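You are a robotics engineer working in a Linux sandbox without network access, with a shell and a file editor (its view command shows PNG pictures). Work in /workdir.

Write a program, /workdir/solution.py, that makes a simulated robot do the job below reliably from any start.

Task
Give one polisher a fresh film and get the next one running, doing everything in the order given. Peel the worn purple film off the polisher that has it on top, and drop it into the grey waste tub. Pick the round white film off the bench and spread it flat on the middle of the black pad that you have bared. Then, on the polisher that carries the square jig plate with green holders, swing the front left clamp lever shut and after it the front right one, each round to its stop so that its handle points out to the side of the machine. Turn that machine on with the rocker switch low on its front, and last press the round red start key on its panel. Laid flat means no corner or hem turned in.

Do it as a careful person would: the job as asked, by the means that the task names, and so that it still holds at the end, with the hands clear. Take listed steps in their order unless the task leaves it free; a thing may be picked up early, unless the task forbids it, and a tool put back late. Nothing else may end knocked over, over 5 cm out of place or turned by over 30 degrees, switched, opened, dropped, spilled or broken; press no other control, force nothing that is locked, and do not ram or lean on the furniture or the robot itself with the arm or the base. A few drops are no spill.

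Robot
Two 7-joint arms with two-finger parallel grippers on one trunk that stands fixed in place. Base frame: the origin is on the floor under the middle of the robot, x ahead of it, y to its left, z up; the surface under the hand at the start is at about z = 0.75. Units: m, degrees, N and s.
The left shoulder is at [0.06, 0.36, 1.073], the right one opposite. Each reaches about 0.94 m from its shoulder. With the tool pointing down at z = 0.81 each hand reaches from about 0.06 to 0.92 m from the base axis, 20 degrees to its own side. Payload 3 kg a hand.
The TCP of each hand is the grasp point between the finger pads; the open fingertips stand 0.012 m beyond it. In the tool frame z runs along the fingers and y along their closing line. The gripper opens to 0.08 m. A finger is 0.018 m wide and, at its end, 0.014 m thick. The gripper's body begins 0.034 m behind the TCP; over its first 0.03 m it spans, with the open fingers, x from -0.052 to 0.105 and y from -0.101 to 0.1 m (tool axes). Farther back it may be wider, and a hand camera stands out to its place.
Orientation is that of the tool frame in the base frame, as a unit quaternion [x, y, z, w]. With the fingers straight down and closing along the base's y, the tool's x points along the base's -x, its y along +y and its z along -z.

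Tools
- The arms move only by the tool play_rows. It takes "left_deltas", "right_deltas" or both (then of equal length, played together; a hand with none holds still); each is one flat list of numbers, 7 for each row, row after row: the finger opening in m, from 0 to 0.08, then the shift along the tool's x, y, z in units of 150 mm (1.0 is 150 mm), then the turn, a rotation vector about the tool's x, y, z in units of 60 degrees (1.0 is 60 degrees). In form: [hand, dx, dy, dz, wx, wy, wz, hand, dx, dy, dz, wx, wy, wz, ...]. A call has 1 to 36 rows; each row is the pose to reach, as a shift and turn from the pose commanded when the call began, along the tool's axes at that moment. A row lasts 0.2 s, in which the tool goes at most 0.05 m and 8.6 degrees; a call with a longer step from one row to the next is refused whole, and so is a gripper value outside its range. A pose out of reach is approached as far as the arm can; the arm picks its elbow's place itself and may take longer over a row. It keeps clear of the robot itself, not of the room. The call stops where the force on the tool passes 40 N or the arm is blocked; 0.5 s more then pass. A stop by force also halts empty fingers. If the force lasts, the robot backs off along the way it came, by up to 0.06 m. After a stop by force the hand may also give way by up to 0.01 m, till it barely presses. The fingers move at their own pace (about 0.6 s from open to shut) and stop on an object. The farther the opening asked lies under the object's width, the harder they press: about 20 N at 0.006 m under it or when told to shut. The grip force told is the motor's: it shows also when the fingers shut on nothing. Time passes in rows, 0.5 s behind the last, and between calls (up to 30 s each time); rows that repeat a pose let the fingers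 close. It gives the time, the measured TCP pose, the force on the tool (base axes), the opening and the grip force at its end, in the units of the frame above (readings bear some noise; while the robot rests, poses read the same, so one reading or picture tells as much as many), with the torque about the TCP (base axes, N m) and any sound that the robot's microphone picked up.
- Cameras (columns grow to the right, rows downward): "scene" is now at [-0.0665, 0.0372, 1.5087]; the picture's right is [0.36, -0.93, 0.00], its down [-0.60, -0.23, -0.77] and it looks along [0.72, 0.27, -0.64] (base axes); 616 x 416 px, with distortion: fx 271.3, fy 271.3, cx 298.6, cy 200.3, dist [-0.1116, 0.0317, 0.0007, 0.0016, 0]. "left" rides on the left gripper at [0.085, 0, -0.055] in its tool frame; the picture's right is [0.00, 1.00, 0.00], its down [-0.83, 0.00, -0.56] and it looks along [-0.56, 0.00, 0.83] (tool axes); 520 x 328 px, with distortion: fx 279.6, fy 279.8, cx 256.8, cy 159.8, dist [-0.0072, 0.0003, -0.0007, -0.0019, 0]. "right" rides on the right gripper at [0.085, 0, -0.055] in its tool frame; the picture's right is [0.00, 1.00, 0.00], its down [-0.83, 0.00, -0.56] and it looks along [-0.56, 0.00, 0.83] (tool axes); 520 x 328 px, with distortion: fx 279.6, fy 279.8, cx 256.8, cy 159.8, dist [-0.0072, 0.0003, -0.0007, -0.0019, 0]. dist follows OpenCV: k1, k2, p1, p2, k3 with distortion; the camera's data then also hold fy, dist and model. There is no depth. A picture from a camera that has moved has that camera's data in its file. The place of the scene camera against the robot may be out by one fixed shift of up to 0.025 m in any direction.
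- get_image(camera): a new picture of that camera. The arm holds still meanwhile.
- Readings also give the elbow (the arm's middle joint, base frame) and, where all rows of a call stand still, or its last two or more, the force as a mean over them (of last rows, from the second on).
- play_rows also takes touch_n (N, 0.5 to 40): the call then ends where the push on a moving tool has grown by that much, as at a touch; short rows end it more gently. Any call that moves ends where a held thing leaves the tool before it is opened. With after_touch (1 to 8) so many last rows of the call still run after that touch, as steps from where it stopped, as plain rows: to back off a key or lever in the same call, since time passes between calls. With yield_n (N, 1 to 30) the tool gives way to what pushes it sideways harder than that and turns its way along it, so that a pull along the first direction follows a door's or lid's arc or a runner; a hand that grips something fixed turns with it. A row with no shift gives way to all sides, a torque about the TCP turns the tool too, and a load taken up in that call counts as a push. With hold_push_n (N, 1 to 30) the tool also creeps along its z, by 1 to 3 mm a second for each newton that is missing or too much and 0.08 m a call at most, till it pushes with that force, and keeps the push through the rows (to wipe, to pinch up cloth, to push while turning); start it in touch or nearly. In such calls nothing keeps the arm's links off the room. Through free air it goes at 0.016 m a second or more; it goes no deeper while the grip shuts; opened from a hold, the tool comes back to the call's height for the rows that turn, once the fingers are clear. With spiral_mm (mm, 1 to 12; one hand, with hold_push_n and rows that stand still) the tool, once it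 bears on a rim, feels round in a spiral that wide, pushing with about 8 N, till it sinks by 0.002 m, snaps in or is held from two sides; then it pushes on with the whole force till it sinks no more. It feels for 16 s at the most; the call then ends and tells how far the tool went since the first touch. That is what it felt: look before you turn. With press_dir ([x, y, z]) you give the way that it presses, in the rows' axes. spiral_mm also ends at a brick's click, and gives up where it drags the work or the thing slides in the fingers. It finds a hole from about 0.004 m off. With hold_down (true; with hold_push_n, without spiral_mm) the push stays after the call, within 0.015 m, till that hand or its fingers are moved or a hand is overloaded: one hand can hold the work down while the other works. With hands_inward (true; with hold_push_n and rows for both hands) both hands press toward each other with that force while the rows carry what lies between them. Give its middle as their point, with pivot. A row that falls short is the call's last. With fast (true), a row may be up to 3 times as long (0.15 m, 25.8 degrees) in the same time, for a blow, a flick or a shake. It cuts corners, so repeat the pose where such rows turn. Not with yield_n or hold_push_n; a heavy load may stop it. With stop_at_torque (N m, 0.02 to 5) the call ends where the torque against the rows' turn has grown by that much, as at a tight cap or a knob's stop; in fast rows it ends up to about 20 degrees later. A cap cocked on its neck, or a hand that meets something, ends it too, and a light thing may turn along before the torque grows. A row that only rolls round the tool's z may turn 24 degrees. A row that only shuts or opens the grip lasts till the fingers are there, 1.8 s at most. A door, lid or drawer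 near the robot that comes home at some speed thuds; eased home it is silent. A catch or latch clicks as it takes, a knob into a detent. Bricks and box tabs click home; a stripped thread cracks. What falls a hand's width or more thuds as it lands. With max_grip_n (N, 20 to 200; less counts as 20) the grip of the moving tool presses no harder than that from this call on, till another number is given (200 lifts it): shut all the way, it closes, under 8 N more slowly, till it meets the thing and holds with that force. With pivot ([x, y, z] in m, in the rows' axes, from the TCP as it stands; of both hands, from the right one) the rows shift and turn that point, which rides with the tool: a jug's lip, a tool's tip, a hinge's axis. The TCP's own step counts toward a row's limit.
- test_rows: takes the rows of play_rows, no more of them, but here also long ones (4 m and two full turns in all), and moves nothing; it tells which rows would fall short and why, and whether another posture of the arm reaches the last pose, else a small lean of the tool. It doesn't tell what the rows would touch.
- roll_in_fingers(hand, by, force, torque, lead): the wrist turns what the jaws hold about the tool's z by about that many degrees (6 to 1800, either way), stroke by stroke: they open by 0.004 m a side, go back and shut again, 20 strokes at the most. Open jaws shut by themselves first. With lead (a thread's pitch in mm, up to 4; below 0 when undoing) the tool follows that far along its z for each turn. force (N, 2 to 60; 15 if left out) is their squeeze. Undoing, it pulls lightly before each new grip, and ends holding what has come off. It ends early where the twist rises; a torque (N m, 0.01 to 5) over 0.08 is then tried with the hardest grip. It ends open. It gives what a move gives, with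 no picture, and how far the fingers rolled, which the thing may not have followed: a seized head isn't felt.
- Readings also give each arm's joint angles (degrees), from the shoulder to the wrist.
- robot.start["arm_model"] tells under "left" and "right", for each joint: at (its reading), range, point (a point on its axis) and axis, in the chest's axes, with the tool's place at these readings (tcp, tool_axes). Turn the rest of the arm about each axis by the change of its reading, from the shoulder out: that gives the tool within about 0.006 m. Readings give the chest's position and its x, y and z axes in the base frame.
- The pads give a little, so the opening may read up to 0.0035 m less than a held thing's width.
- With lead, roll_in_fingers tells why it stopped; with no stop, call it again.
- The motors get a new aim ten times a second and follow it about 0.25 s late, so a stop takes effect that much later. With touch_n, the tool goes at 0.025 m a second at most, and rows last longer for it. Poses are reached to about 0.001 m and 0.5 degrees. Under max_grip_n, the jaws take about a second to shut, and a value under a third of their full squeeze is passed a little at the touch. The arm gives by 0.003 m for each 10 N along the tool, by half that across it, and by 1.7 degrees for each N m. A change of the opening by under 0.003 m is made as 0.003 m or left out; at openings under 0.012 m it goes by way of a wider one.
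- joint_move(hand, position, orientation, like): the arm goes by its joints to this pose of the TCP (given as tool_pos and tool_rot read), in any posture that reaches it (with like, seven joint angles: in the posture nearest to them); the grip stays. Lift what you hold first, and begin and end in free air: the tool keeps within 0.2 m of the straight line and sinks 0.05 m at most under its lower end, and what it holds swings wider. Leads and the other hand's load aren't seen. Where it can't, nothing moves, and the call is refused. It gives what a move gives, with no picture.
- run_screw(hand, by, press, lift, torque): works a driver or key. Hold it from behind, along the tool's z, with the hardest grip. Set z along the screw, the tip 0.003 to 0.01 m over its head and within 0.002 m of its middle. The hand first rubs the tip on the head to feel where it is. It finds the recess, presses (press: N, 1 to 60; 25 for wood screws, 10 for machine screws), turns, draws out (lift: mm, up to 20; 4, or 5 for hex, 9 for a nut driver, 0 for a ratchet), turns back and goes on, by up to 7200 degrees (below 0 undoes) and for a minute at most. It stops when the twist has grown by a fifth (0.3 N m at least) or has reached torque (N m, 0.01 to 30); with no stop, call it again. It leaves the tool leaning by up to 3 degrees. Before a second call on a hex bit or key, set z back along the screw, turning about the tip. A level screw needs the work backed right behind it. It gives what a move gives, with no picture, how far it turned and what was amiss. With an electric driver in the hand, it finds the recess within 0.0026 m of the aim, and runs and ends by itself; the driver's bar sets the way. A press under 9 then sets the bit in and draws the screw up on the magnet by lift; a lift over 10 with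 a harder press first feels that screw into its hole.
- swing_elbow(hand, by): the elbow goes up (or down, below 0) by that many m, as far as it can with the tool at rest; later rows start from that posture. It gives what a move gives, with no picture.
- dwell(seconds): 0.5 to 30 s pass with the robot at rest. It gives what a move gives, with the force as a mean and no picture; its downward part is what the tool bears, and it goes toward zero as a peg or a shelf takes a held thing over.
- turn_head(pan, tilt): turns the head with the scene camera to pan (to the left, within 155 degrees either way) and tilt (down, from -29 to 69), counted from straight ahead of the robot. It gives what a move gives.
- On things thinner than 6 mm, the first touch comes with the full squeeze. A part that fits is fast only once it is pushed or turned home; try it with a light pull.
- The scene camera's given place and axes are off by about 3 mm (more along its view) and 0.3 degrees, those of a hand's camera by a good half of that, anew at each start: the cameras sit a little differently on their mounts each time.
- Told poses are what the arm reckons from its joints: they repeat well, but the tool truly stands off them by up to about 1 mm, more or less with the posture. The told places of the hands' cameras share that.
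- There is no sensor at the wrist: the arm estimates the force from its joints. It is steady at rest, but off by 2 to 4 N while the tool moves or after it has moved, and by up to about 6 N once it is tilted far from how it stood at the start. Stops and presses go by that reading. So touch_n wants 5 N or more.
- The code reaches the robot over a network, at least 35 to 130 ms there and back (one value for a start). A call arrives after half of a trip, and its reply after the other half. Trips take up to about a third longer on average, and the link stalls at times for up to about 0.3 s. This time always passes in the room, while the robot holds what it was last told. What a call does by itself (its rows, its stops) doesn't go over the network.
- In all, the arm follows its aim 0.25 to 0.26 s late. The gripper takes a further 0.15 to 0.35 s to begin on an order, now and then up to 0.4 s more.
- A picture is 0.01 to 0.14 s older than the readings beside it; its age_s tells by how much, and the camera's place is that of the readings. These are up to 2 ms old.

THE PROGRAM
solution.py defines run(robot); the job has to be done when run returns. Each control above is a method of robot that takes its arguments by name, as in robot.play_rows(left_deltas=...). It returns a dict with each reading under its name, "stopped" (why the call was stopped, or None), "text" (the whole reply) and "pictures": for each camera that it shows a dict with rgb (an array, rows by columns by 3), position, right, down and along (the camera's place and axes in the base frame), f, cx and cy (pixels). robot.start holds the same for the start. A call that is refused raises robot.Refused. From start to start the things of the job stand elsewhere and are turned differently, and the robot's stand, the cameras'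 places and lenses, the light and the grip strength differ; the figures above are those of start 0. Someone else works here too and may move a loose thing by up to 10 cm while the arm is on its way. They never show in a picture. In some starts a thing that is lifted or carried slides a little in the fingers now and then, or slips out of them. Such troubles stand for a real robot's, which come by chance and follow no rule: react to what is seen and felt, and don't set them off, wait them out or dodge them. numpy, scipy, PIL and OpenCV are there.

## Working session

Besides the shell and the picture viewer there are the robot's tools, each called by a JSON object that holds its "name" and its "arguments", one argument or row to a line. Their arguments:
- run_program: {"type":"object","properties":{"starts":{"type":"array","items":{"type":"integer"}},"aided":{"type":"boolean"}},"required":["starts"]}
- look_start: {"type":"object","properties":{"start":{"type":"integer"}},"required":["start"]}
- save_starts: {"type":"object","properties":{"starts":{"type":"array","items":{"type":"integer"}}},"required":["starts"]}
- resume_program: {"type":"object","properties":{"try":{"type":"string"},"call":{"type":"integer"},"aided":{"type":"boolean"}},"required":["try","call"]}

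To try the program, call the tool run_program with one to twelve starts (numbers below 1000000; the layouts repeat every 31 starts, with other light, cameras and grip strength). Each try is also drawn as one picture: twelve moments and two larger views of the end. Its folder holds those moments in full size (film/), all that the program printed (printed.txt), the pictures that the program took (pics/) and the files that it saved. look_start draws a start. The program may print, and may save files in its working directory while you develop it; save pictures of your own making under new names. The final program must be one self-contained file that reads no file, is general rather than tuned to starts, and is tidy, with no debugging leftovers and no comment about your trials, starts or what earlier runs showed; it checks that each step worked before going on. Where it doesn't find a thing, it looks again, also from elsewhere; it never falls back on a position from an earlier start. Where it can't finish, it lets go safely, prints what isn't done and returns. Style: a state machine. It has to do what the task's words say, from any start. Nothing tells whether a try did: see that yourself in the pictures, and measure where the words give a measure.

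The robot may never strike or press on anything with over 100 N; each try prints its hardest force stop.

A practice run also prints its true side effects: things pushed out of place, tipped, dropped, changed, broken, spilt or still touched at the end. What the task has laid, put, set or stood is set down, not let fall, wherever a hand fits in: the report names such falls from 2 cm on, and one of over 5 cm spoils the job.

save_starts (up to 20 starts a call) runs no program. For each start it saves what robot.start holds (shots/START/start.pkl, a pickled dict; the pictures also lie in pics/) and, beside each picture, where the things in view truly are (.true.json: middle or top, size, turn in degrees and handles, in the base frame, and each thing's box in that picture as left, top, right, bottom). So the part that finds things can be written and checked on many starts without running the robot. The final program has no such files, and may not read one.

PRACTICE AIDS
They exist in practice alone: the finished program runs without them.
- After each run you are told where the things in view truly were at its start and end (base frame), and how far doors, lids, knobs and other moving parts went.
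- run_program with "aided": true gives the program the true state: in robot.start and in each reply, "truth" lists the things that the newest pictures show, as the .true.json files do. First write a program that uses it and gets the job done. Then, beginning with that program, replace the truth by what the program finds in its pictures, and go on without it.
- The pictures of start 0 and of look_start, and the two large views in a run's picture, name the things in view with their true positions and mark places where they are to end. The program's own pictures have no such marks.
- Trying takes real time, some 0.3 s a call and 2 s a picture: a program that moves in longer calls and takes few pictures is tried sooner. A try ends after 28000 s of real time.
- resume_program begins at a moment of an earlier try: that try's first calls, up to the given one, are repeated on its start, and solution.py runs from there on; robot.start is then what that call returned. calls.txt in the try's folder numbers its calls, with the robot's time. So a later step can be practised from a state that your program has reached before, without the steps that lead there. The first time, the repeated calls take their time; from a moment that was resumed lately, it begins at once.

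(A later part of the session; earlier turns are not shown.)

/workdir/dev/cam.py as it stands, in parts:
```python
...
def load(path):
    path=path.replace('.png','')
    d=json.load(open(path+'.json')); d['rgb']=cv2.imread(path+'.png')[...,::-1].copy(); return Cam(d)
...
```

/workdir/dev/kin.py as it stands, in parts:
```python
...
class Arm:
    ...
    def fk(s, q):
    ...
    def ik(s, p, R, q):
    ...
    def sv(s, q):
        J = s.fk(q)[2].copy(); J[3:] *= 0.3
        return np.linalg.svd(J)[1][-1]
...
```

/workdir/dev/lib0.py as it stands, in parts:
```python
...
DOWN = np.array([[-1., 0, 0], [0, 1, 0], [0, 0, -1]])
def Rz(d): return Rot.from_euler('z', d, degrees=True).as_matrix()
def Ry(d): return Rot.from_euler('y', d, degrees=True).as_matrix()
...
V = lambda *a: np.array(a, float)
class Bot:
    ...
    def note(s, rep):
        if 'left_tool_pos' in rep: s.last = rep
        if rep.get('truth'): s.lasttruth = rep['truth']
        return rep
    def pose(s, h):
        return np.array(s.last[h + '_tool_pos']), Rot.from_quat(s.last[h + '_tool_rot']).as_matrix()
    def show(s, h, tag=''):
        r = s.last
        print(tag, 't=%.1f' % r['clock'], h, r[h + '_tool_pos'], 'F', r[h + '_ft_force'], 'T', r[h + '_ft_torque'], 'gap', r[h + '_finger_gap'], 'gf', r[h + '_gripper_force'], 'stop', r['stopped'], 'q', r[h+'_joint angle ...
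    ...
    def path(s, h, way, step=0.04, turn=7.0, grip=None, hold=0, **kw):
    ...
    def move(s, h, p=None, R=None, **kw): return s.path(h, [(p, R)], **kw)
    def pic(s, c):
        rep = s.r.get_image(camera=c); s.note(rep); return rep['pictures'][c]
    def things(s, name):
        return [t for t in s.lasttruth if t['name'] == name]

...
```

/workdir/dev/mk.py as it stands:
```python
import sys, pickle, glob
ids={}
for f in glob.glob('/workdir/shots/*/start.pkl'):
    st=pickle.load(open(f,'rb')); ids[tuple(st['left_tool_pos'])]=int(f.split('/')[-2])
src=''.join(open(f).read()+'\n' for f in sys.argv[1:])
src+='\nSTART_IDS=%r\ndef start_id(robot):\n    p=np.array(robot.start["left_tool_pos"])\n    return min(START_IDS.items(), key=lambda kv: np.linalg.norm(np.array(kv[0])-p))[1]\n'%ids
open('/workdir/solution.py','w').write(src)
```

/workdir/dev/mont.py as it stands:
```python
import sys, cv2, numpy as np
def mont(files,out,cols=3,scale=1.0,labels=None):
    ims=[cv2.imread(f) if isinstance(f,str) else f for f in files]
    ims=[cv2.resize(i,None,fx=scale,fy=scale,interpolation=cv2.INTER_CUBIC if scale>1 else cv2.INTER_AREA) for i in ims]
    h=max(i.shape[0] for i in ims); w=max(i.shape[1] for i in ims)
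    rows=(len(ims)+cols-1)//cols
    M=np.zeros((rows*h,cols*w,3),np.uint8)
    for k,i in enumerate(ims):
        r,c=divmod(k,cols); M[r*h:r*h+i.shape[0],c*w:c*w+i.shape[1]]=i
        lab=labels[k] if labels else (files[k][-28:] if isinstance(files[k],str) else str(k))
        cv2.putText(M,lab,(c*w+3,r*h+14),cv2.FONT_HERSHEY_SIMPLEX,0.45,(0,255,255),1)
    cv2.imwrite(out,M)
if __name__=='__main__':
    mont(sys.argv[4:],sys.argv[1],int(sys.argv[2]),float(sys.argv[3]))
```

```bash
cd /workdir; cat > dev/t3.py <<'E'
import sys; sys.path.insert(0,'dev')
from kin import *; from lib0 import *
np.set_printoptions(precision=2, suppress=True, linewidth=200)
st = pickle.load(open('shots/12/start.pkl', 'rb')); A = Arm(st, 'right'); rng=np.random.default_rng(0)
for rk in [(0.389,-0.102),(0.389,-0.202),(0.439,-0.152),(0.539,-0.202),(0.639,-0.152)]:
  for up,lean,yaw in [(0,35,0),(0,35,20),(1,50,-10),(1,50,0),(1,50,20),(1,60,0),(1,60,20),(1,60,40)]:
    R=Rz(yaw)@Ry(-lean)@DOWN@Rz(180*up)
    s=-1 if up else 1
    p=V(rk[0]-0.004-0.02,rk[1]-0.006,0.787)-R@V(-0.009*s,0.047*s,0.012)
    best=[]
    for k in range(50):
        q0=np.radians([rng.uniform(-100,30),rng.uniform(10,90),rng.uniform(0,100),150,-130,45,(-30 if up else 70)+rng.uniform(-40,40)])
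        q=A.ik(p,R,q0)
        if q is None: continue
        P=A.fk(q)[3]
        if P[3][1]>-0.25 or P[3][2]<1.0: continue
        m=np.degrees(np.minimum(q-A.lim[:,0],A.lim[:,1]-q)).min()
        best.append((min(m,25)+100*A.sv(q),m,q,P[3]))
    best.sort(key=lambda t:-t[0])
    print(rk,up,lean,yaw,len(best),end='')
    for b in best[:1]: print('      m %.0f sv %.3f'%(b[1],A.sv(b[2])),np.degrees(b[2]).round(0),b[3],end='')
    print()
E
python3 dev/t3.py
```

```text
(0.389, -0.102) 0 35 0 50      m 7 sv 0.113 [ -63.   77.   70.  167. -141.   84.  111.] [ 0.27 -0.61  1.12]
(0.389, -0.102) 0 35 20 50      m 12 sv 0.115 [ -61.   54.   69.  162. -144.   51.  107.] [ 0.26 -0.56  1.23]
(0.389, -0.102) 1 50 -10 50      m 14 sv 0.120 [  28.   15.   21.  160. -116.   52.  -10.] [ 0.18 -0.26  1.36]
(0.389, -0.102) 1 50 0 48      m 12 sv 0.118 [  27.   14.   18.  162. -130.   50.   -9.] [ 0.18 -0.27  1.36]
(0.389, -0.102) 1 50 20 21      m 4 sv 0.119 [  -1.   15.   34.  163. -160.   48.  -12.] [ 0.21 -0.32  1.36]
(0.389, -0.102) 1 60 0 50      m 11 sv 0.123 [  26.   19.   24.  163. -129.   66.   -5.] [ 0.2  -0.25  1.35]
(0.389, -0.102) 1 60 20 0
(0.389, -0.102) 1 60 40 0
(0.389, -0.202) 0 35 0 0
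(0.389, -0.202) 0 35 20 50      m 8 sv 0.106 [ -82.   48.   66.  166. -155.   37.  102.] [ 0.17 -0.6   1.26]
(0.389, -0.202) 1 50 -10 9      m 4 sv 0.111 [  26.   10.    8.  170. -135.   51.   -2.] [ 0.17 -0.29  1.37]
(0.389, -0.202) 1 50 0 1      m 3 sv 0.112 [  14.    9.   13.  171. -151.   51.   -2.] [ 0.18 -0.31  1.37]
(0.389, -0.202) 1 50 20 0
(0.389, -0.202) 1 60 0 0
(0.389, -0.202) 1 60 20 0
(0.389, -0.202) 1 60 40 0
(0.439, -0.152) 0 35 0 50      m 10 sv 0.126 [ -72.   69.   70.  164. -141.   69.  106.] [ 0.23 -0.63  1.16]
(0.439, -0.152) 0 35 20 50      m 17 sv 0.114 [ -68.   51.   66.  157. -146.   40.  102.] [ 0.23 -0.58  1.25]
(0.439, -0.152) 1 50 -10 50      m 14 sv 0.117 [  24.   14.   11.  160. -130.   48.   -9.] [ 0.2  -0.28  1.36]
(0.439, -0.152) 1 50 0 50      m 13 sv 0.121 [  -3.   16.   31.  161. -145.   50.  -13.] [ 0.22 -0.33  1.36]
(0.439, -0.152) 1 50 20 0
(0.439, -0.152) 1 60 0 50      m 11 sv 0.130 [  24.   18.   12.  163. -144.   62.   -3.] [ 0.21 -0.27  1.35]
(0.439, -0.152) 1 60 20 0
(0.439, -0.152) 1 60 40 0
(0.539, -0.202) 0 35 0 50      m 24 sv 0.133 [ -75.   68.   69.  150. -138.   57.   95.] [ 0.21 -0.63  1.16]
(0.539, -0.202) 0 35 20 50      m 26 sv 0.118 [ -79.   73.   66.  145. -137.   42.   68.] [ 0.19 -0.65  1.13]
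(0.539, -0.202) 1 50 -10 50      m 20 sv 0.128 [ -29.   26.   43.  151. -144.   50.  -26.] [ 0.26 -0.41  1.33]
(0.539, -0.202) 1 50 0 50      m 7 sv 0.130 [ -48.   36.   54.  150. -157.   49.  -38.] [ 0.26 -0.48  1.3 ]
(0.539, -0.202) 1 50 20 0
(0.539, -0.202) 1 60 0 3      m 3 sv 0.134 [   8.   22.    9.  152. -161.   55.   -6.] [ 0.25 -0.32  1.34]
(0.539, -0.202) 1 60 20 0
(0.539, -0.202) 1 60 40 34      m 3 sv 0.117 [ -87.   94.   57.  133. -161.   15. -131.] [ 0.14 -0.67  1.  ]
(0.639, -0.152) 0 35 0 50      m 27 sv 0.139 [ -58.   72.   68.  131. -130.   56.   91.] [ 0.29 -0.58  1.14]
(0.639, -0.152) 0 35 20 50      m 25 sv 0.114 [ -60.   74.   66.  126. -128.   41.   67.] [ 0.28 -0.6   1.13]
(0.639, -0.152) 1 50 -10 50      m 25 sv 0.139 [ -36.   46.   53.  134. -139.   55.  -47.] [ 0.31 -0.46  1.26]
(0.639, -0.152) 1 50 0 50      m 16 sv 0.129 [ -40.   47.   52.  132. -148.   47.  -51.] [ 0.31 -0.48  1.25]
(0.639, -0.152) 1 50 20 6      m 7 sv 0.121 [ -61.   74.   63.  127. -157.   36.  -90.] [ 0.28 -0.6   1.13]
(0.639, -0.152) 1 60 0 45      m 8 sv 0.129 [  -1.   32.   19.  133. -156.   47.  -18.] [ 0.29 -0.34  1.3 ]
(0.639, -0.152) 1 60 20 0
(0.639, -0.152) 1 60 40 49      m 3 sv 0.108 [ -65.   92.   63.  114. -161.   13. -117.] [ 0.26 -0.62  1.03]
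```

```bash
cd /workdir; cat > dev/e9.py <<'E'
def quat(R): return [float(x) for x in Rot.from_matrix(R).as_quat()]
def jm(b,h,p,R,like):
    return b.note(b.r.joint_move(hand=h, position=[float(x) for x in p], orientation=quat(R), like=[float(x) for x in like]))
def near(b,name,p):
    c=b.things(name)
    return min(c,key=lambda t:np.linalg.norm(V(*t['centre'])-p)) if c else None
def lever(b,M,name,side,a0,a1):
    piv=M+Rz(-0.9)@V(-0.094,0.094*side,0); s=np.sign(a1-a0)
    def at(a,back=0.0,z=1.056):
        yaw=np.clip(a-180,-25,60); u=Rz(a-0.9)@V(1,0,0); t=Rz(a-0.9)@V(0,s,0); R=Rz(yaw-0.9)@DOWN
        sup=0.009*abs(R[:,0]@t)+0.015*abs(R[:,1]@t)
        p=piv+0.042*u-(0.009+sup+back)*t; p[2]=z
        return p,R
    b.move('right',*at(a0,0.008,1.12),grip=0.0,hold=2); b.pic('right')
    b.move('right',*at(a0,0.008),step=0.015,hold=1); b.show('right','down'); b.pic('right')
    for k,(u,v) in enumerate([(0,0.3),(0.3,0.6),(0.6,0.9)]):
        b.path('right',[at(a0+(a1-a0)*f) for f in np.linspace(u,v,5)]); b.show('right','arc'); b.pic('right'); print(near(b,name,piv))
    r=b.path('right',[at(a1+s*f) for f in np.linspace(-10,15,6)],touch_n=10); b.show('right','stop'); print(r['text']); b.pic('right'); print(near(b,name,piv))
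    b.path('right',[at(a1,0.006),at(a1,0.006,1.12)],step=0.02); b.pic('right'); print(near(b,name,piv))
def run(robot):
    b=Bot(robot)
    seat=V(*b.things('first polisher pad seat')[0]['top']); M=seat+V(-0.001,-0.4915,0); M[2]=0
    b.move('left',V(0.45,0.5,1.25),DOWN)
    lever(b,M,'front left clamp lever',1,225,110)
    lever(b,M,'front right clamp lever',-1,163.5,278.5)
    b.move('right',V(0.42,-0.36,1.13),DOWN,grip=0.08)
    R=Rz(20)@Ry(-35)@DOWN
    jm(b,'right',V(0.47,-0.36,0.95),R,[-70,65,67,145,-138,45,85]); b.show('right','jm'); b.pic('scene'); b.pic('right')
    for lean in (25,35,45,60):
        R=Rz(20)@Ry(-lean)@DOWN
        b.move('right',V(0.54,-0.36,0.86),R,hold=1)
        b.move('right',V(0.54,-0.36,0.755),R,touch_n=6,step=0.01); b.show('right','bench lean %d'%lean)
        b.move('right',V(0.54,-0.36,0.86),R)
    R=Rz(20)@Ry(-35)@DOWN; tip=R@V(-0.009,0.047,0.012)
    rk=M+Rz(-0.9)@V(-0.175,-0.088,0.787); key=M+Rz(-0.9)@V(-0.151,-0.0545,0.87)
    b.move('right',rk+V(-0.04,0,0.02)-tip,R,hold=1); b.show('right','pre'); b.pic('right')
    b.move('right',rk+V(-0.015,0,0)-tip,R,hold=1); b.show('right','pre'); b.pic('right'); b.pic('scene')
    r=b.move('right',rk+V(0.012,0,0)-tip,R,touch_n=8,step=0.005); b.show('right','rocker'); print(r['text'], b.pose('right')[0]+tip-M); b.pic('right'); print(near(b,'mains switch',rk))
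    b.move('right',rk+V(-0.04,0,0.0)-tip,R); b.pic('right')
    ax=V(0.905,-0.014,-0.426)
    b.move('right',key-0.03*ax-tip,R,hold=1); b.pic('right')
    r=b.move('right',key+0.01*ax-tip,R,touch_n=6,step=0.005); b.show('right','key'); print(r['text'], b.pose('right')[0]+tip-M); b.pic('right'); print(near(b,'start key',key))
    b.move('right',key-0.04*ax-tip,R); b.pic('right')
    print(b.note(robot.dwell(seconds=1))['text'])
    b.move('right',key+V(-0.08,0,0.2)-tip,R); b.pic('right'); b.pic('scene')
E
python3 dev/mk.py dev/lib0.py dev/e9.py
```

```text
(no output)
```

{"name": "run_program", "arguments": {
  "starts": [6],
  "aided": true
}}

```text
start 6: the program ran to its end; ended at 78 s after 64 calls; force stops 0; side effects: none; picture: runs/011_start6/film.png
truly, at the start (base frame, m): polishing film middle [0.762, 0.419, 1.019], its own corners [[0.717, 0.464, 1.019], [0.717, 0.374, 1.019], [0.807, 0.374, 1.019], [0.807, 0.464, 1.019]], 100% lying open; waste water tub middle [0.462, -0.021, 0.8], turned -72.0 degrees; polishing film middle [0.49, 0.4, 0.75], its own corners [[0.445, 0.445, 0.75], [0.445, 0.355, 0.75], [0.535, 0.355, 0.75], [0.535, 0.445, 0.75]], 100% lying open; first polisher pad seat top [0.762, 0.419, 1.019], turned -90.0 degrees; front left clamp lever middle [0.658, 0.014, 1.043], turned to 115.0 degrees (shut 0.0, open 115.0); front right clamp lever middle [0.652, -0.162, 1.043], turned to 115.0 degrees (shut 0.0, open 115.0); mains switch middle [0.589, -0.152, 0.785], turned to -12.0 degrees (shut -12.0, open 12.0); start key middle [0.609, -0.125, 0.87], slid to -0.0 (shut 0.0, open 0.001); front right clamp lever middle [0.647, 0.324, 1.043], turned to 112.0 degrees (shut 0.0, open 115.0); front left clamp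 lever middle [0.651, 0.501, 1.043], turned to 115.0 degrees (shut 0.0, open 115.0); rubber polishing pad middle [0.762, 0.419, 1.016], turned -90.0 degrees; platen middle [0.762, 0.419, 1.008], turned to -0.0 degrees (shut 0.0, open 360.0); back right clamp lever middle [0.863, 0.326, 1.043], turned to 115.0 degrees (shut 0.0, open 115.0); back left clamp lever middle [0.86, 0.503, 1.043], turned to 115.0 degrees (shut 0.0, open 115.0); green-holder polishing jig middle [0.761, -0.072, 1.029], turned -91.0 degrees; start key middle [0.604, 0.362, 0.87], slid to -0.0 (shut 0.0, open 0.001)
truly, at the end (base frame, m): polishing film middle [0.762, 0.419, 1.019], its own corners [[0.717, 0.464, 1.019], [0.717, 0.374, 1.019], [0.807, 0.374, 1.019], [0.807, 0.464, 1.019]], 100% lying open; waste water tub middle [0.462, -0.021, 0.8], turned -72.0 degrees; polishing film middle [0.49, 0.4, 0.75], its own corners [[0.445, 0.445, 0.75], [0.445, 0.355, 0.75], [0.535, 0.355, 0.75], [0.535, 0.445, 0.75]], 100% lying open; first polisher pad seat top [0.762, 0.419, 1.019], turned -90.0 degrees; front left clamp lever middle [0.664, 0.036, 1.043], turned to -0.0 degrees (shut 0.0, open 115.0); front right clamp lever middle [0.669, -0.179, 1.043], turned to 0.0 degrees (shut 0.0, open 115.0); mains switch middle [0.589, -0.152, 0.785], turned to 12.0 degrees (shut -12.0, open 12.0); start key middle [0.609, -0.125, 0.87], slid to -0.0 (shut 0.0, open 0.001); clear key middle [0.609, -0.103, 0.87], slid to -0.0 (shut 0.0, open 0.001); jog key middle [0.61, -0.08, 0.87], slid to -0.0 (shut 0.0, open 0.001); down key middle [0.61, -0.058, 0.87], slid to -0.0 (shut 0.0, open 0.001); green-holder polishing jig middle [0.761, -0.072, 1.029], turned -91.0 degrees; up key middle [0.61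, -0.035, 0.87], slid to -0.0 (shut 0.0, open 0.001); platen middle [0.768, -0.071, 1.008], turned to -343.5 degrees (shut 0.0, open 360.0); mode key middle [0.611, -0.013, 0.87], slid to -0.0 (shut 0.0, open 0.001); front left clamp lever middle [0.651, 0.501, 1.043], turned to 115.0 degrees (shut 0.0, open 115.0)
truly, parts that move: front left clamp lever turns from 0 (shut) to 115 (open) degrees: 115 at the start, 0 to 115 on the way, -0 at the end; front right clamp lever turns from 0 (shut) to 115 (open) degrees: 115 at the start, -0 to 115 on the way, -0 at the end; mains switch turns from -12 (shut) to 12 (open) degrees: -12 at the start, -12 to 12 on the way, 12 at the end; start key slides from 0 (shut) to 1 (open) mm: -0 at the start, -0 to 1 on the way, -0 at the end; front right clamp lever turns from 0 (shut) to 115 (open) degrees: 112 at the start, 112 to 112 on the way, 112 at the end; front left clamp lever turns from 0 (shut) to 115 (open) degrees: 115 at the start, 115 to 115 on the way, 115 at the end; platen turns from 0 (shut) to 360 (open) degrees: -0 at the start, -343.5 to -0 on the way, -343.5 at the end; back right clamp lever turns from 0 (shut) to 115 (open) degrees: 115 at the start, 0 to 115 on the way, 0 at the end
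'handles': [[0.585, -0.153, 0.785]], 'moves': 'turns', 'axis': [0.0, 0.0, 1.0], 'pivot': [0.589, -0.152, 0.785], 'now': 12.0, 'shut_open': [-12.0, 12.0]}
key t=73.8 right [0.6103, -0.1736, 0.8752] F [-1.4, -0.9, 0.2] T [-0.23, -0.01, 0.0] gap 0.08 gf 0.1 stop stopped in row 8 (right hand): the force on the tool changed by as much as was asked; the commanded pose now lies on the row's line, as far along as the tool got q [-64.1, 78.2, 79.1, 132.0, -119.9, 52.6, 61.1]
clock: 73.8
left_tool_pos: [0.4499, 0.5, 1.25]
left_tool_rot: [0.0, 1.0, 0.0, 0.0]
left_ft_force: [-0.4, -1.3, 0.3]
left_ft_torque: [0.32, -0.13, -0.13]
left_finger_gap: 0.08
left_gripper_force: 0.1
left_joint angles: [-8.3, -25.8, -8.8, 118.3, -3.8, 87.3, -16.1]
left_elbow: [-0.005, 0.363, 1.3929]
right_tool_pos: [0.6103, -0.1736, 0.8752]
right_tool_rot: [-0.167, 0.938, 0.054, 0.298]
right_ft_force: [-1.4, -0.9, 0.2]
right_ft_torque: [-0.23, -0.01, 0.0]
right_finger_gap: 0.08
right_gripper_force: 0.1
right_joint angles: [-64.1, 78.2, 79.1, 132.0, -119.9, 52.6, 61.1]
right_elbow: [0.2689, -0.606, 1.123]
right joints allow a turn about the tool's z of: [60.0, -360.0]
chest position: [-0.0001, 0.0001, 1.0731]
chest axes: [[1.0, 0.0, 0.0001], [0.0, 1.0, 0.0], [-0.0001, 0.0, 1.0]]
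head pan, tilt: [16.7, 42.2]
heard: click
stopped in row 8 (right hand): the force on the tool changed by as much as was asked; the commanded pose now lies on the row's line, as far along as the tool got [-0.15337936 -0.05205885  0.87053236]
{'name': 'start key', 'centre': [0.61, -0.125, 0.869], 'handles': [[0.609, -0.125, 0.87]], 'moves': 'slides', 'axis': [0.91, -0.01, -0.43], 'now': 0.001, 'shut_open': [0.0, 0.001]}
clock: 76.4
left_tool_pos: [0.4499, 0.5002, 1.25]
left_tool_rot: [0.0, 1.0, 0.0, 0.0]
left_ft_force: [1.1, -1.0, 0.3]
left_mean force: [1.06, -1.07, 0.29]
left_ft_torque: [0.33, 0.07, -0.09]
left_finger_gap: 0.08
left_gripper_force: 0.2
left_joint angles: [-8.3, -25.8, -8.8, 118.3, -3.8, 87.3, -16.1]
left_elbow: [-0.005, 0.363, 1.3929]
right_tool_pos: [0.5759, -0.1727, 0.8914]
right_tool_rot: [-0.168, 0.94, 0.049, 0.294]
right_ft_force: [0.6, -0.3, -0.1]
right_mean force: [0.6, -0.31, -0.03]
right_ft_torque: [0.04, -0.16, -0.06]
right_finger_gap: 0.08
right_gripper_force: 0.1
right_joint angles: [-67.6, 75.3, 81.9, 138.3, -118.2, 54.2, 63.5]
right_elbow: [0.253, -0.614, 1.1419]
chest position: [0.0, 0.0001, 1.0731]
chest axes: [[1.0, 0.0, 0.0], [0.0, 1.0, 0.0], [0.0, 0.0, 1.0]]
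head pan, tilt: [16.7, 42.2]
```

```bash
cd /workdir; grep -v -E '^(left_|right_|chest|head|clock)' runs/011_start6/printed.txt | cut -c1-260 | sed -e "s/'moves.*'now'/now/"; ls runs/011_start6/pics | grep png | tr '\n' ' '; python3 dev/mont.py dev/m1.png 4 0.9 $(ls runs/011_start6/pics/*.png | tail -n +4 | head -24)
```

```text
down t=6.1 right [0.6609, -0.03, 1.056] F [-0.4, 0.7, 1.3] T [-0.16, -0.09, 0.22] gap 0.0 gf 21.8 stop None q [16.2, 26.2, 15.8, 85.4, -7.6, 69.6, -11.0]
arc t=8.6 right [0.6313, -0.0073, 1.0568] F [0.6, -1.0, 0.1] T [0.08, -0.15, -0.19] gap 0.0 gf 22.4 stop None q [21.5, 22.7, 12.1, 90.2, -5.0, 67.4, 25.5]
{'name': 'front left clamp lever', 'centre': [0.655, 0.021, 1.043], 'handles': [[0.626, 0.013, 1.051]], now: 83.3, 'shut_open': [0.0, 115.0]}
arc t=11.1 right [0.6196, 0.0189, 1.056] F [-0.5, -0.1, 0.5] T [0.08, -0.31, -0.21] gap 0.0 gf 22.2 stop None q [27.2, 23.6, 8.4, 88.5, -3.6, 68.2, 60.8]
{'name': 'front left clamp lever', 'centre': [0.656, 0.028, 1.043], 'handles': [[0.628, 0.038, 1.051]], now: 49.8, 'shut_open': [0.0, 115.0]}
arc t=12.8 right [0.6241, 0.0453, 1.0556] F [-1.3, -0.7, 0.5] T [-0.17, -0.37, -0.05] gap 0.0 gf 22.3 stop None q [29.0, 27.5, 8.6, 82.6, -4.1, 70.3, 63.5]
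{'name': 'front left clamp lever', 'centre': [0.661, 0.034, 1.043], 'handles': [[0.643, 0.058, 1.051]], now: 16.2, 'shut_open': [0.0, 115.0]}
stop t=14.7 right [0.6333, 0.0563, 1.0568] F [-3.8, -3.6, 1.3] T [0.15, -0.23, -0.02] gap 0.0 gf 22.0 stop stopped in row 6 (right hand): the force on the tool changed by as much as was asked; the commanded pose now lies on the row's line, as far along as the 
right joints allow a turn about the tool's z of: [60.0, -290.0]
heard: click
stopped in row 6 (right hand): the force on the tool changed by as much as was asked; the commanded pose now lies on the row's line, as far along as the tool got
{'name': 'front left clamp lever', 'centre': [0.664, 0.036, 1.043], 'handles': [[0.654, 0.063, 1.051]], now: -0.0, 'shut_open': [0.0, 115.0]}
{'name': 'front left clamp lever', 'centre': [0.664, 0.036, 1.043], 'handles': [[0.654, 0.063, 1.051]], now: -0.0, 'shut_open': [0.0, 115.0]}
down t=20.4 right [0.6355, -0.1218, 1.0557] F [-0.2, 0.4, 0.9] T [-0.15, -0.08, -0.07] gap 0.0 gf 22.3 stop None q [17.8, 13.6, 5.2, 103.0, -1.7, 63.4, 40.8]
arc t=22.9 right [0.6181, -0.1554, 1.0559] F [0.3, 2.0, -0.3] T [-0.22, 0.09, 0.01] gap 0.0 gf 21.9 stop None q [13.5, 8.9, 6.9, 109.5, -1.0, 61.9, 3.8]
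{'name': 'front right clamp lever', 'centre': [0.653, -0.17, 1.043], 'handles': [[0.624, -0.175, 1.051]], now: 83.5, 'shut_open': [0.0, 115.0]}
arc t=25.4 right [0.621, -0.1823, 1.056] F [-0.4, -0.8, 1.6] T [-0.14, -0.14, 0.08] gap 0.0 gf 21.4 stop None q [10.0, 7.6, 7.9, 111.3, -1.2, 60.9, -33.2]
{'name': 'front right clamp lever', 'centre': [0.657, -0.176, 1.043], 'handles': [[0.636, -0.196, 1.051]], now: 50.6, 'shut_open': [0.0, 115.0]}
arc t=27.3 right [0.6363, -0.2054, 1.0557] F [-1.2, 0.6, -0.3] T [-0.13, -0.29, 0.09] gap 0.0 gf 22.1 stop None q [8.2, 9.3, 7.2, 109.0, -1.4, 62.0, -43.2]
{'name': 'front right clamp lever', 'centre': [0.665, -0.179, 1.043], 'handles': [[0.659, -0.208, 1.051]], now: 16.6, 'shut_open': [0.0, 115.0]}
stop t=29.3 right [0.6494, -0.2107, 1.0563] F [-3.8, 0.8, 1.8] T [0.15, -0.06, 0.0] gap 0.0 gf 22.0 stop stopped in row 6 (right hand): the force on the tool changed by as much as was asked; the commanded pose now lies on the row's line, as far along as the to
right joints allow a turn about the tool's z of: [160.0, -170.0]
heard: click
stopped in row 6 (right hand): the force on the tool changed by as much as was asked; the commanded pose now lies on the row's line, as far along as the tool got
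{'name': 'front right clamp lever', 'centre': [0.669, -0.179, 1.043], 'handles': [[0.671, -0.208, 1.051]], now: -0.0, 'shut_open': [0.0, 115.0]}
{'name': 'front right clamp lever', 'centre': [0.669, -0.179, 1.043], 'handles': [[0.671, -0.208, 1.051]], now: -0.0, 'shut_open': [0.0, 115.0]}
jm t=37.8 right [0.4701, -0.3601, 0.9504] F [0.6, 0.2, -0.1] T [-0.07, -0.32, -0.13] gap 0.08 gf 0.1 stop None q [-118.9, 54.5, 94.7, 161.1, -96.7, 26.6, 37.0]
bench lean 25 t=44.1 right [0.5405, -0.3604, 0.7652] F [-0.3, 0.6, 0.1] T [-0.11, -0.1, -0.03] gap 0.08 gf 0.1 stop stopped in row 11 (right hand): the force on the tool changed by as much as was asked; the commanded pose now lies on the row's line, as far alo
bench lean 35 t=51.3 right [0.5395, -0.3593, 0.7654] F [0.6, 0.6, 0.9] T [0.0, -0.09, -0.14] gap 0.08 gf 0.0 stop stopped in row 11 (right hand): the force on the tool changed by as much as was asked; the commanded pose now lies on the row's line, as far along
bench lean 45 t=57.7 right [0.5404, -0.36, 0.7822] F [1.0, -0.5, -0.1] T [-0.17, 0.07, 0.09] gap 0.08 gf 0.1 stop stopped in row 9 (right hand): the force on the tool changed by as much as was asked; the commanded pose now lies on the row's line, as far along 
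bench lean 60 t=63.1 right [0.5402, -0.3595, 0.8102] F [1.1, -0.5, -1.6] T [-0.06, -0.22, 0.09] gap 0.08 gf 0.0 stop stopped in row 6 (right hand): the force on the tool changed by as much as was asked; the commanded pose now lies on the row's line, as far alo
pre t=65.8 right [0.5458, -0.2064, 0.8119] F [1.0, -1.3, -0.1] T [0.21, -0.09, -0.03] gap 0.08 gf 0.1 stop None q [-72.3, 79.8, 71.1, 141.5, -132.0, 51.0, 65.9]
pre t=67.1 right [0.5731, -0.2074, 0.7912] F [1.5, -0.8, 0.0] T [-0.22, 0.09, -0.13] gap 0.08 gf 0.1 stop None q [-68.9, 82.0, 68.6, 135.5, -133.8, 49.0, 64.9]
rocker t=69.0 right [0.5879, -0.2064, 0.7918] F [-0.5, -0.3, -0.6] T [-0.18, -0.11, -0.09] gap 0.08 gf 0.1 stop stopped in row 5 (right hand): the force on the tool changed by as much as was asked; the commanded pose now lies on the row's line, as far along as
right joints allow a turn about the tool's z of: [60.0, -360.0]
heard: click
stopped in row 5 (right hand): the force on the tool changed by as much as was asked; the commanded pose now lies on the row's line, as far along as the tool got [-0.17577936 -0.08485885  0.78713236]
{'name': 'mains switch', 'centre': [0.589, -0.152, 0.785], 'handles': [[0.585, -0.153, 0.785]], now: 12.0, 'shut_open': [-12.0, 12.0]}
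key t=73.8 right [0.6103, -0.1736, 0.8752] F [-1.4, -0.9, 0.2] T [-0.23, -0.01, 0.0] gap 0.08 gf 0.1 stop stopped in row 8 (right hand): the force on the tool changed by as much as was asked; the commanded pose now lies on the row's line, as far along as the t
right joints allow a turn about the tool's z of: [60.0, -360.0]
heard: click
stopped in row 8 (right hand): the force on the tool changed by as much as was asked; the commanded pose now lies on the row's line, as far along as the tool got [-0.15337936 -0.05205885  0.87053236]
{'name': 'start key', 'centre': [0.61, -0.125, 0.869], 'handles': [[0.609, -0.125, 0.87]], now: 0.001, 'shut_open': [0.0, 0.001]}
000_left.png 000_right.png 000_scene.png 003_right.png 006_right.png 008_right.png 010_right.png 013_right.png 015_right.png 018_right.png 020_right.png 022_right.png 025_right.png 027_right.png 029_right.png 032_right.png 034_right.png 038_scene.png 039_right.png 057_right.png 059_right.png 060_scene.png 062_right.png 064_right.png 066_right.png 069_right.png 071_right.png 074_right.png 075_scene.png 
```

View /workdir/dev/m1.png

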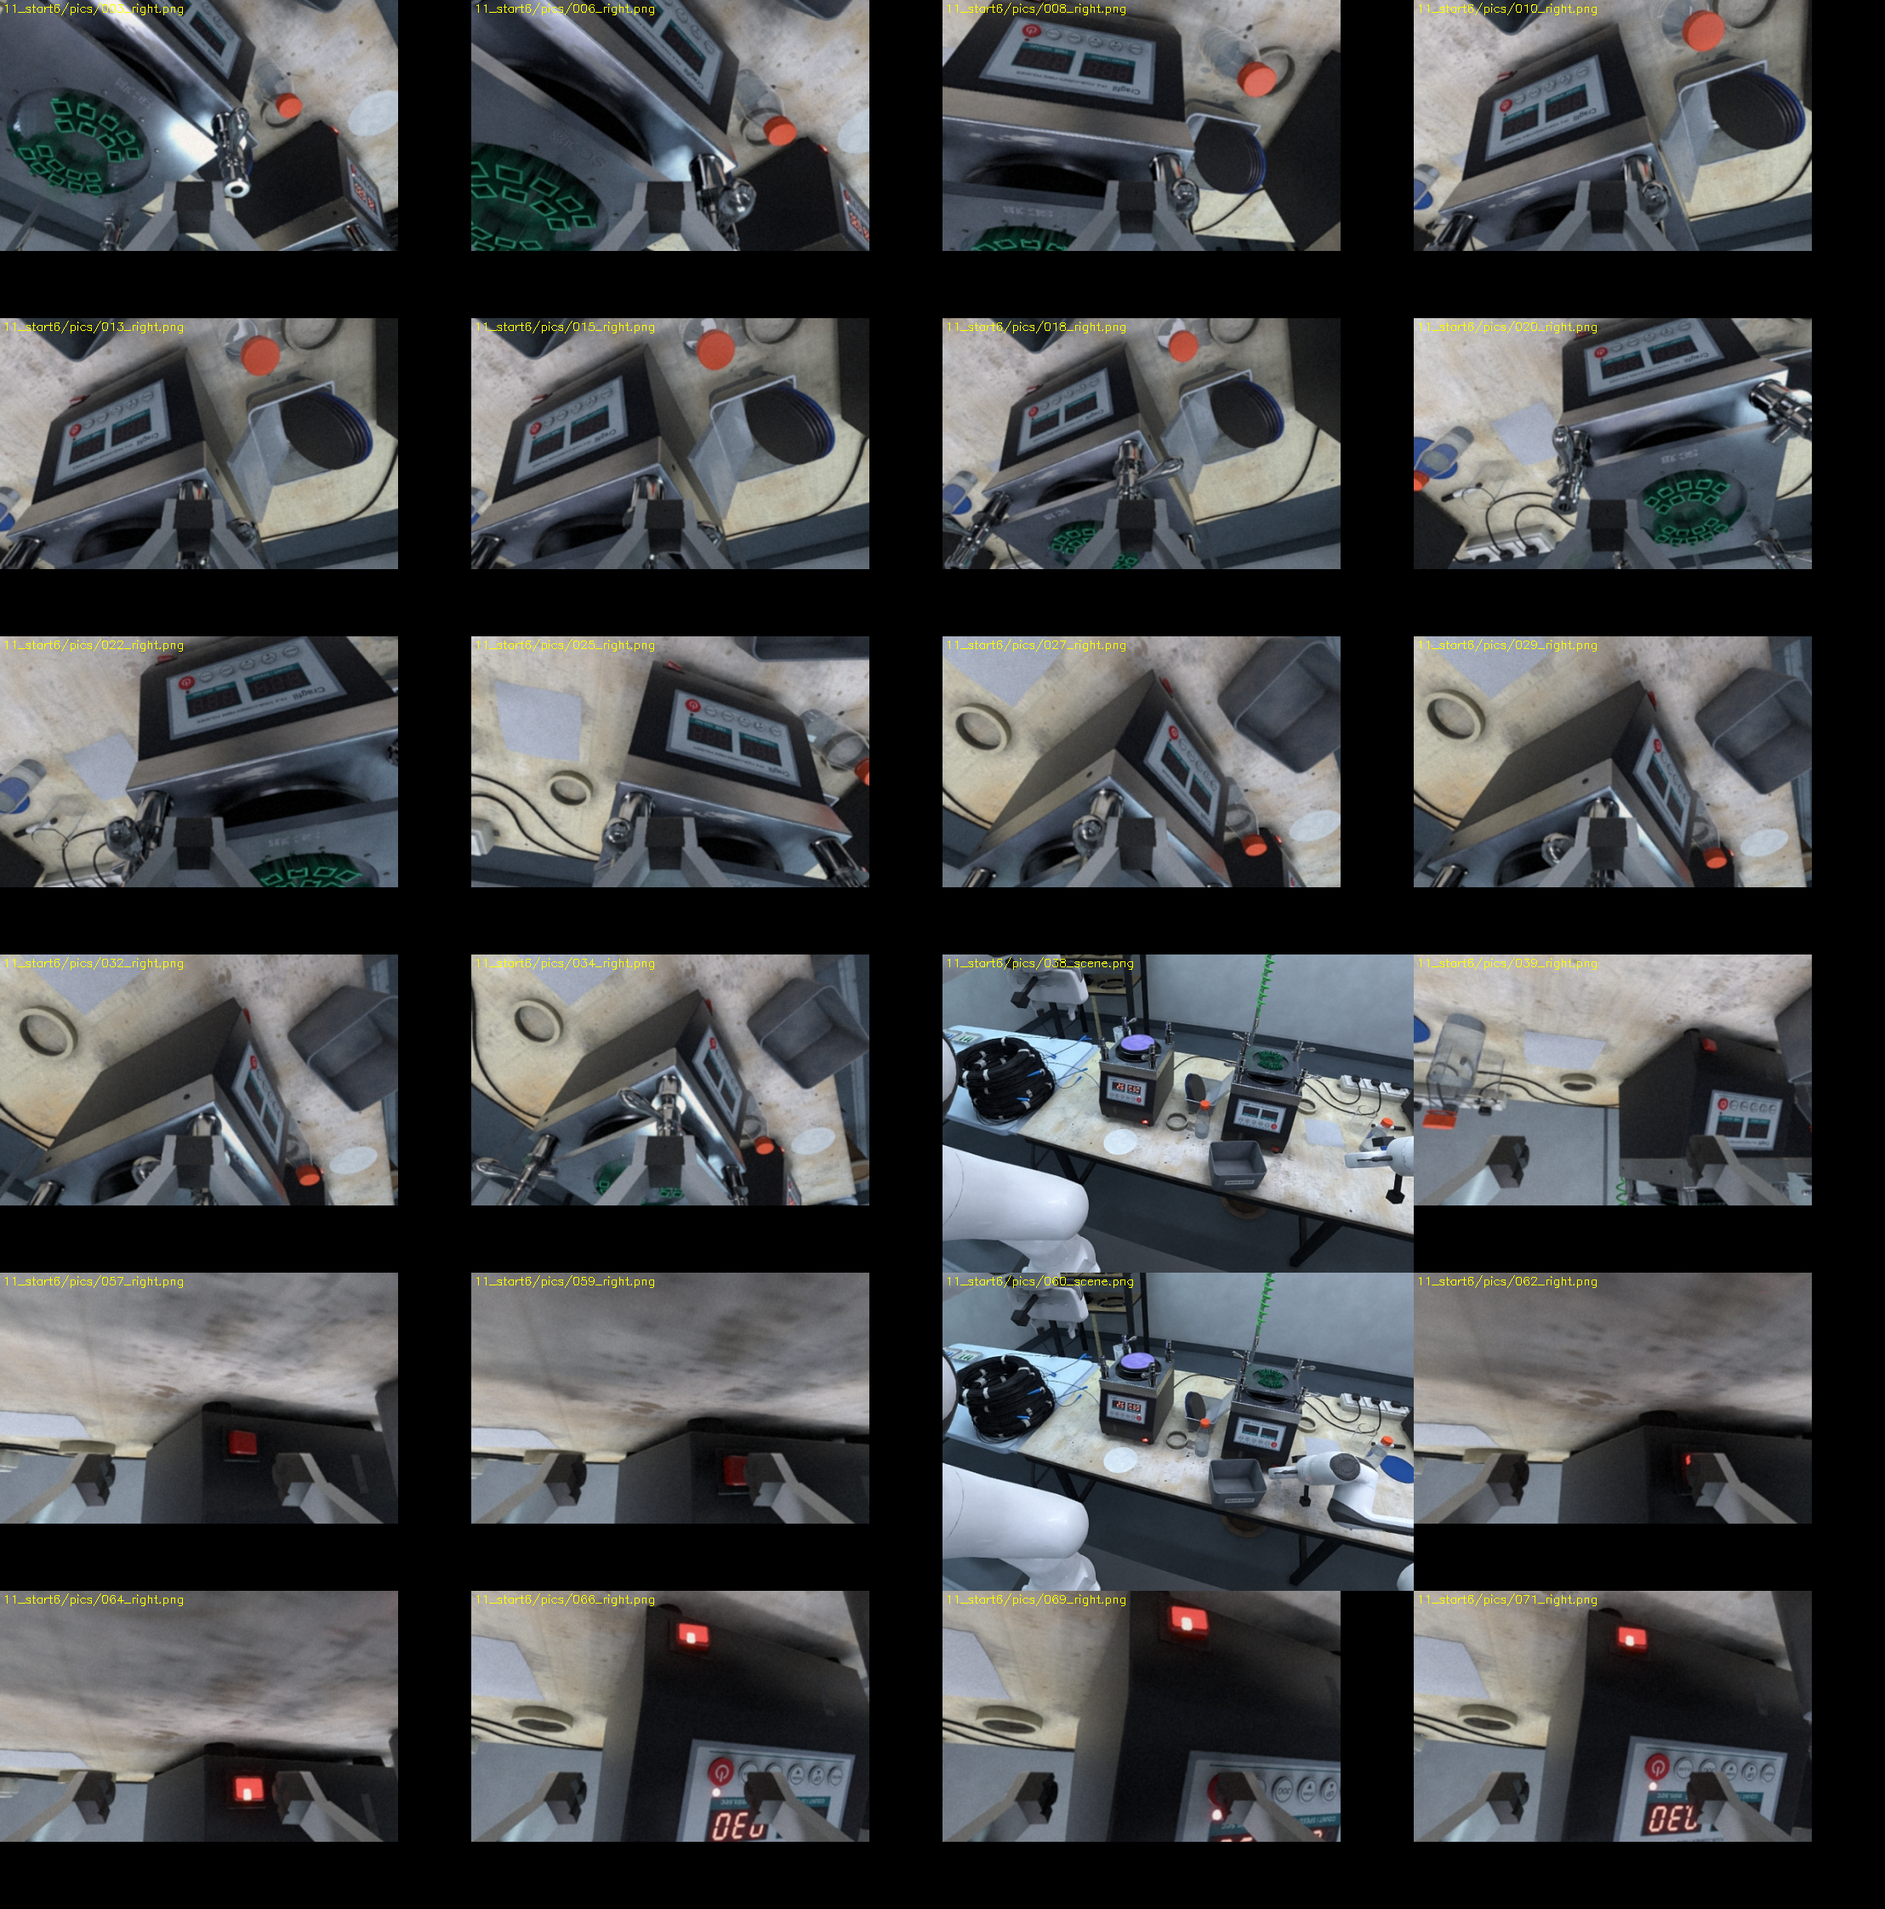

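```bash
cd /workdir; cut -c1-200 runs/010_start12/printed.txt; echo; cut -c1-200 runs/009_start12/printed.txt | head -50; python3 dev/mont.py dev/m1.png 4 0.9 $(ls runs/010_start12/pics/*.png | tail -n +4) runs/011_start6/pics/071_right.png runs/011_start6/pics/074_right.png
```

```text
    A [0.54, 0.4, 0.752] top 0.756 [0.75, 0.75, 0.75, 0.75] 1.0 w 0.090 gap 0.0691 0.1 z 0.7632 5.0 
    A [0.54, 0.399, 0.753] top 0.762 [0.75, 0.75, 0.75, 0.75] 1.0 w 0.088 gap 0.0619 0.8 z 0.7632 5.9 
    A [0.541, 0.399, 0.755] top 0.767 [0.75, 0.75, 0.75, 0.75] 0.97 w 0.080 gap 0.0541 0.6 z 0.7632 6.9 
    lift [0.54, 0.399, 0.75] top 0.75 [0.75, 0.75, 0.75, 0.75] 1.0 w 0.090 gap 0.0559 0.1 z 0.7644 0.8 
    shut [0.54, 0.399, 0.75] top 0.75 [0.75, 0.75, 0.75, 0.75] 1.0 w 0.090 gap 0.0489 0.1 z 0.7647 1.3 
    lift [0.54, 0.399, 0.75] top 0.75 [0.75, 0.75, 0.75, 0.75] 1.0 w 0.090 gap 0.0489 0.0 z 0.7673 -1.2 
    shut [0.54, 0.399, 0.75] top 0.75 [0.75, 0.75, 0.75, 0.75] 1.0 w 0.090 gap 0.0419 0.0 z 0.7673 -1.3 
    lift [0.54, 0.399, 0.75] top 0.75 [0.75, 0.75, 0.75, 0.75] 1.0 w 0.090 gap 0.0419 0.0 z 0.7704 -0.8 
    shut [0.54, 0.399, 0.75] top 0.75 [0.75, 0.75, 0.75, 0.75] 1.0 w 0.090 gap 0.0349 0.0 z 0.7705 -0.8 
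    A up [0.54, 0.399, 0.75] top 0.75 [0.75, 0.75, 0.75, 0.75] 1.0 w 0.090 gap 0.0349 0.1 z 0.8502 -0.6 
    A wait [0.54, 0.399, 0.75] top 0.75 [0.75, 0.75, 0.75, 0.75] 1.0 w 0.090 gap 0.0349 0.0 z 0.8501 -0.7 
    A down [0.54, 0.399, 0.75] top 0.75 [0.75, 0.75, 0.75, 0.75] 1.0 w 0.090 gap 0.0349 0.0 z 0.7999 1.2 
    A open [0.54, 0.399, 0.75] top 0.75 [0.75, 0.75, 0.75, 0.75] 1.0 w 0.090 gap 0.08 0.1 z 0.7998 1.1 
    A after [0.54, 0.399, 0.75] top 0.75 [0.75, 0.75, 0.75, 0.75] 1.0 w 0.090 gap 0.08 0.2 z 0.8302 -1.6 
    B [0.54, 0.402, 0.752] top 0.756 [0.75, 0.75, 0.75, 0.75] 1.0 w 0.090 gap 0.07 0.5 z 0.7632 4.8 
    B [0.54, 0.402, 0.753] top 0.759 [0.75, 0.75, 0.75, 0.75] 1.0 w 0.088 gap 0.0636 0.2 z 0.7632 4.6 
    B [0.54, 0.402, 0.756] top 0.768 [0.75, 0.751, 0.75, 0.75] 0.95 w 0.078 gap 0.0539 0.8 z 0.7632 5.7 
    B [0.54, 0.402, 0.757] top 0.771 [0.75, 0.751, 0.75, 0.751] 0.9 w 0.073 gap 0.0479 0.1 z 0.7632 5.9 
    lift [0.54, 0.402, 0.759] top 0.773 [0.75, 0.75, 0.75, 0.75] 0.89 w 0.073 gap 0.048 0.7 z 0.7651 -0.7 
    shut [0.54, 0.399, 0.759] top 0.777 [0.75, 0.75, 0.75, 0.75] 0.8 w 0.062 gap 0.0312 0.0 z 0.7654 -0.4 
    B up [0.54, 0.399, 0.839] top 0.859 [0.825, 0.824, 0.828, 0.821] 0.63 w 0.059 gap 0.0312 0.1 z 0.8498 -1.3 
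    B wait [0.54, 0.399, 0.839] top 0.859 [0.824, 0.824, 0.828, 0.821] 0.63 w 0.059 gap 0.0312 0.5 z 0.8497 -1.2 
    B down [0.54, 0.399, 0.789] top 0.809 [0.775, 0.775, 0.779, 0.772] 0.62 w 0.059 gap 0.0312 0.5 z 0.8006 1.3 
    B open [0.539, 0.406, 0.75] top 0.752 [0.752, 0.75, 0.75, 0.751] 1.0 w 0.098 gap 0.08 0.1 z 0.8005 1.1 
    B after [0.539, 0.406, 0.75] top 0.752 [0.752, 0.75, 0.75, 0.751] 1.0 w 0.098 gap 0.08 0.0 z 0.8297 -0.8 

    (0.075, 0.068) [0.54, 0.4, 0.752] top 0.757 [0.75, 0.75, 0.75, 0.75] 1.0 gap 0.074 0.1 z 0.7632 4.5 
    (0.075, 0.068) [0.541, 0.4, 0.755] top 0.77 [0.75, 0.75, 0.75, 0.75] 1.0 gap 0.0661 0.6 z 0.7632 4.6 
    (0.075, 0.068) up [0.54, 0.401, 0.75] top 0.75 [0.75, 0.75, 0.75, 0.75] 1.0 gap 0.068 0.0 z 0.8091 -0.6 
    (0.075, 0.068) down [0.54, 0.401, 0.75] top 0.75 [0.75, 0.75, 0.75, 0.75] 1.0 gap 0.068 0.0 z 0.7804 1.0 
    (0.075, 0.068) open [0.54, 0.401, 0.75] top 0.75 [0.75, 0.75, 0.75, 0.75] 1.0 gap 0.08 0.0 z 0.7804 0.8 
    (0.075, 0.068) after [0.54, 0.401, 0.75] top 0.75 [0.75, 0.75, 0.75, 0.75] 1.0 gap 0.08 0.1 z 0.8299 -1.2 
    (0.072, 0.06) [0.54, 0.401, 0.752] top 0.756 [0.75, 0.75, 0.75, 0.75] 1.0 gap 0.0699 0.1 z 0.7633 3.7 
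    (0.072, 0.06) [0.54, 0.401, 0.754] top 0.765 [0.75, 0.75, 0.75, 0.75] 1.0 gap 0.06 0.6 z 0.7633 3.9 
    (0.072, 0.06) up [0.54, 0.4, 0.75] top 0.75 [0.75, 0.75, 0.75, 0.75] 1.0 gap 0.0599 0.0 z 0.8086 -2.5 
    (0.072, 0.06) down [0.54, 0.4, 0.75] top 0.75 [0.75, 0.75, 0.75, 0.75] 1.0 gap 0.0599 0.0 z 0.78 1.4 
    (0.072, 0.06) open [0.54, 0.4, 0.75] top 0.75 [0.75, 0.75, 0.75, 0.75] 1.0 gap 0.0799 0.1 z 0.78 1.3 
    (0.072, 0.06) after [0.54, 0.4, 0.75] top 0.75 [0.75, 0.75, 0.75, 0.75] 1.0 gap 0.0799 0.1 z 0.8302 -1.5 
    (0.066, 0.053) [0.54, 0.4, 0.754] top 0.762 [0.75, 0.75, 0.75, 0.75] 1.0 gap 0.0652 0.5 z 0.7631 5.7 
    (0.066, 0.053) [0.54, 0.4, 0.757] top 0.771 [0.75, 0.751, 0.75, 0.751] 0.91 gap 0.0525 0.6 z 0.7631 3.8 
    (0.066, 0.053) up [0.54, 0.402, 0.75] top 0.751 [0.751, 0.75, 0.75, 0.75] 1.0 gap 0.0523 0.0 z 0.8096 -0.2 
    (0.066, 0.053) down [0.54, 0.402, 0.75] top 0.751 [0.751, 0.75, 0.75, 0.75] 1.0 gap 0.0523 0.0 z 0.779 1.8 
    (0.066, 0.053) open [0.54, 0.402, 0.75] top 0.751 [0.751, 0.75, 0.75, 0.75] 1.0 gap 0.08 0.1 z 0.7791 1.3 
    (0.066, 0.053) after [0.54, 0.402, 0.75] top 0.751 [0.751, 0.75, 0.75, 0.75] 1.0 gap 0.08 0.1 z 0.8302 -1.0 
```

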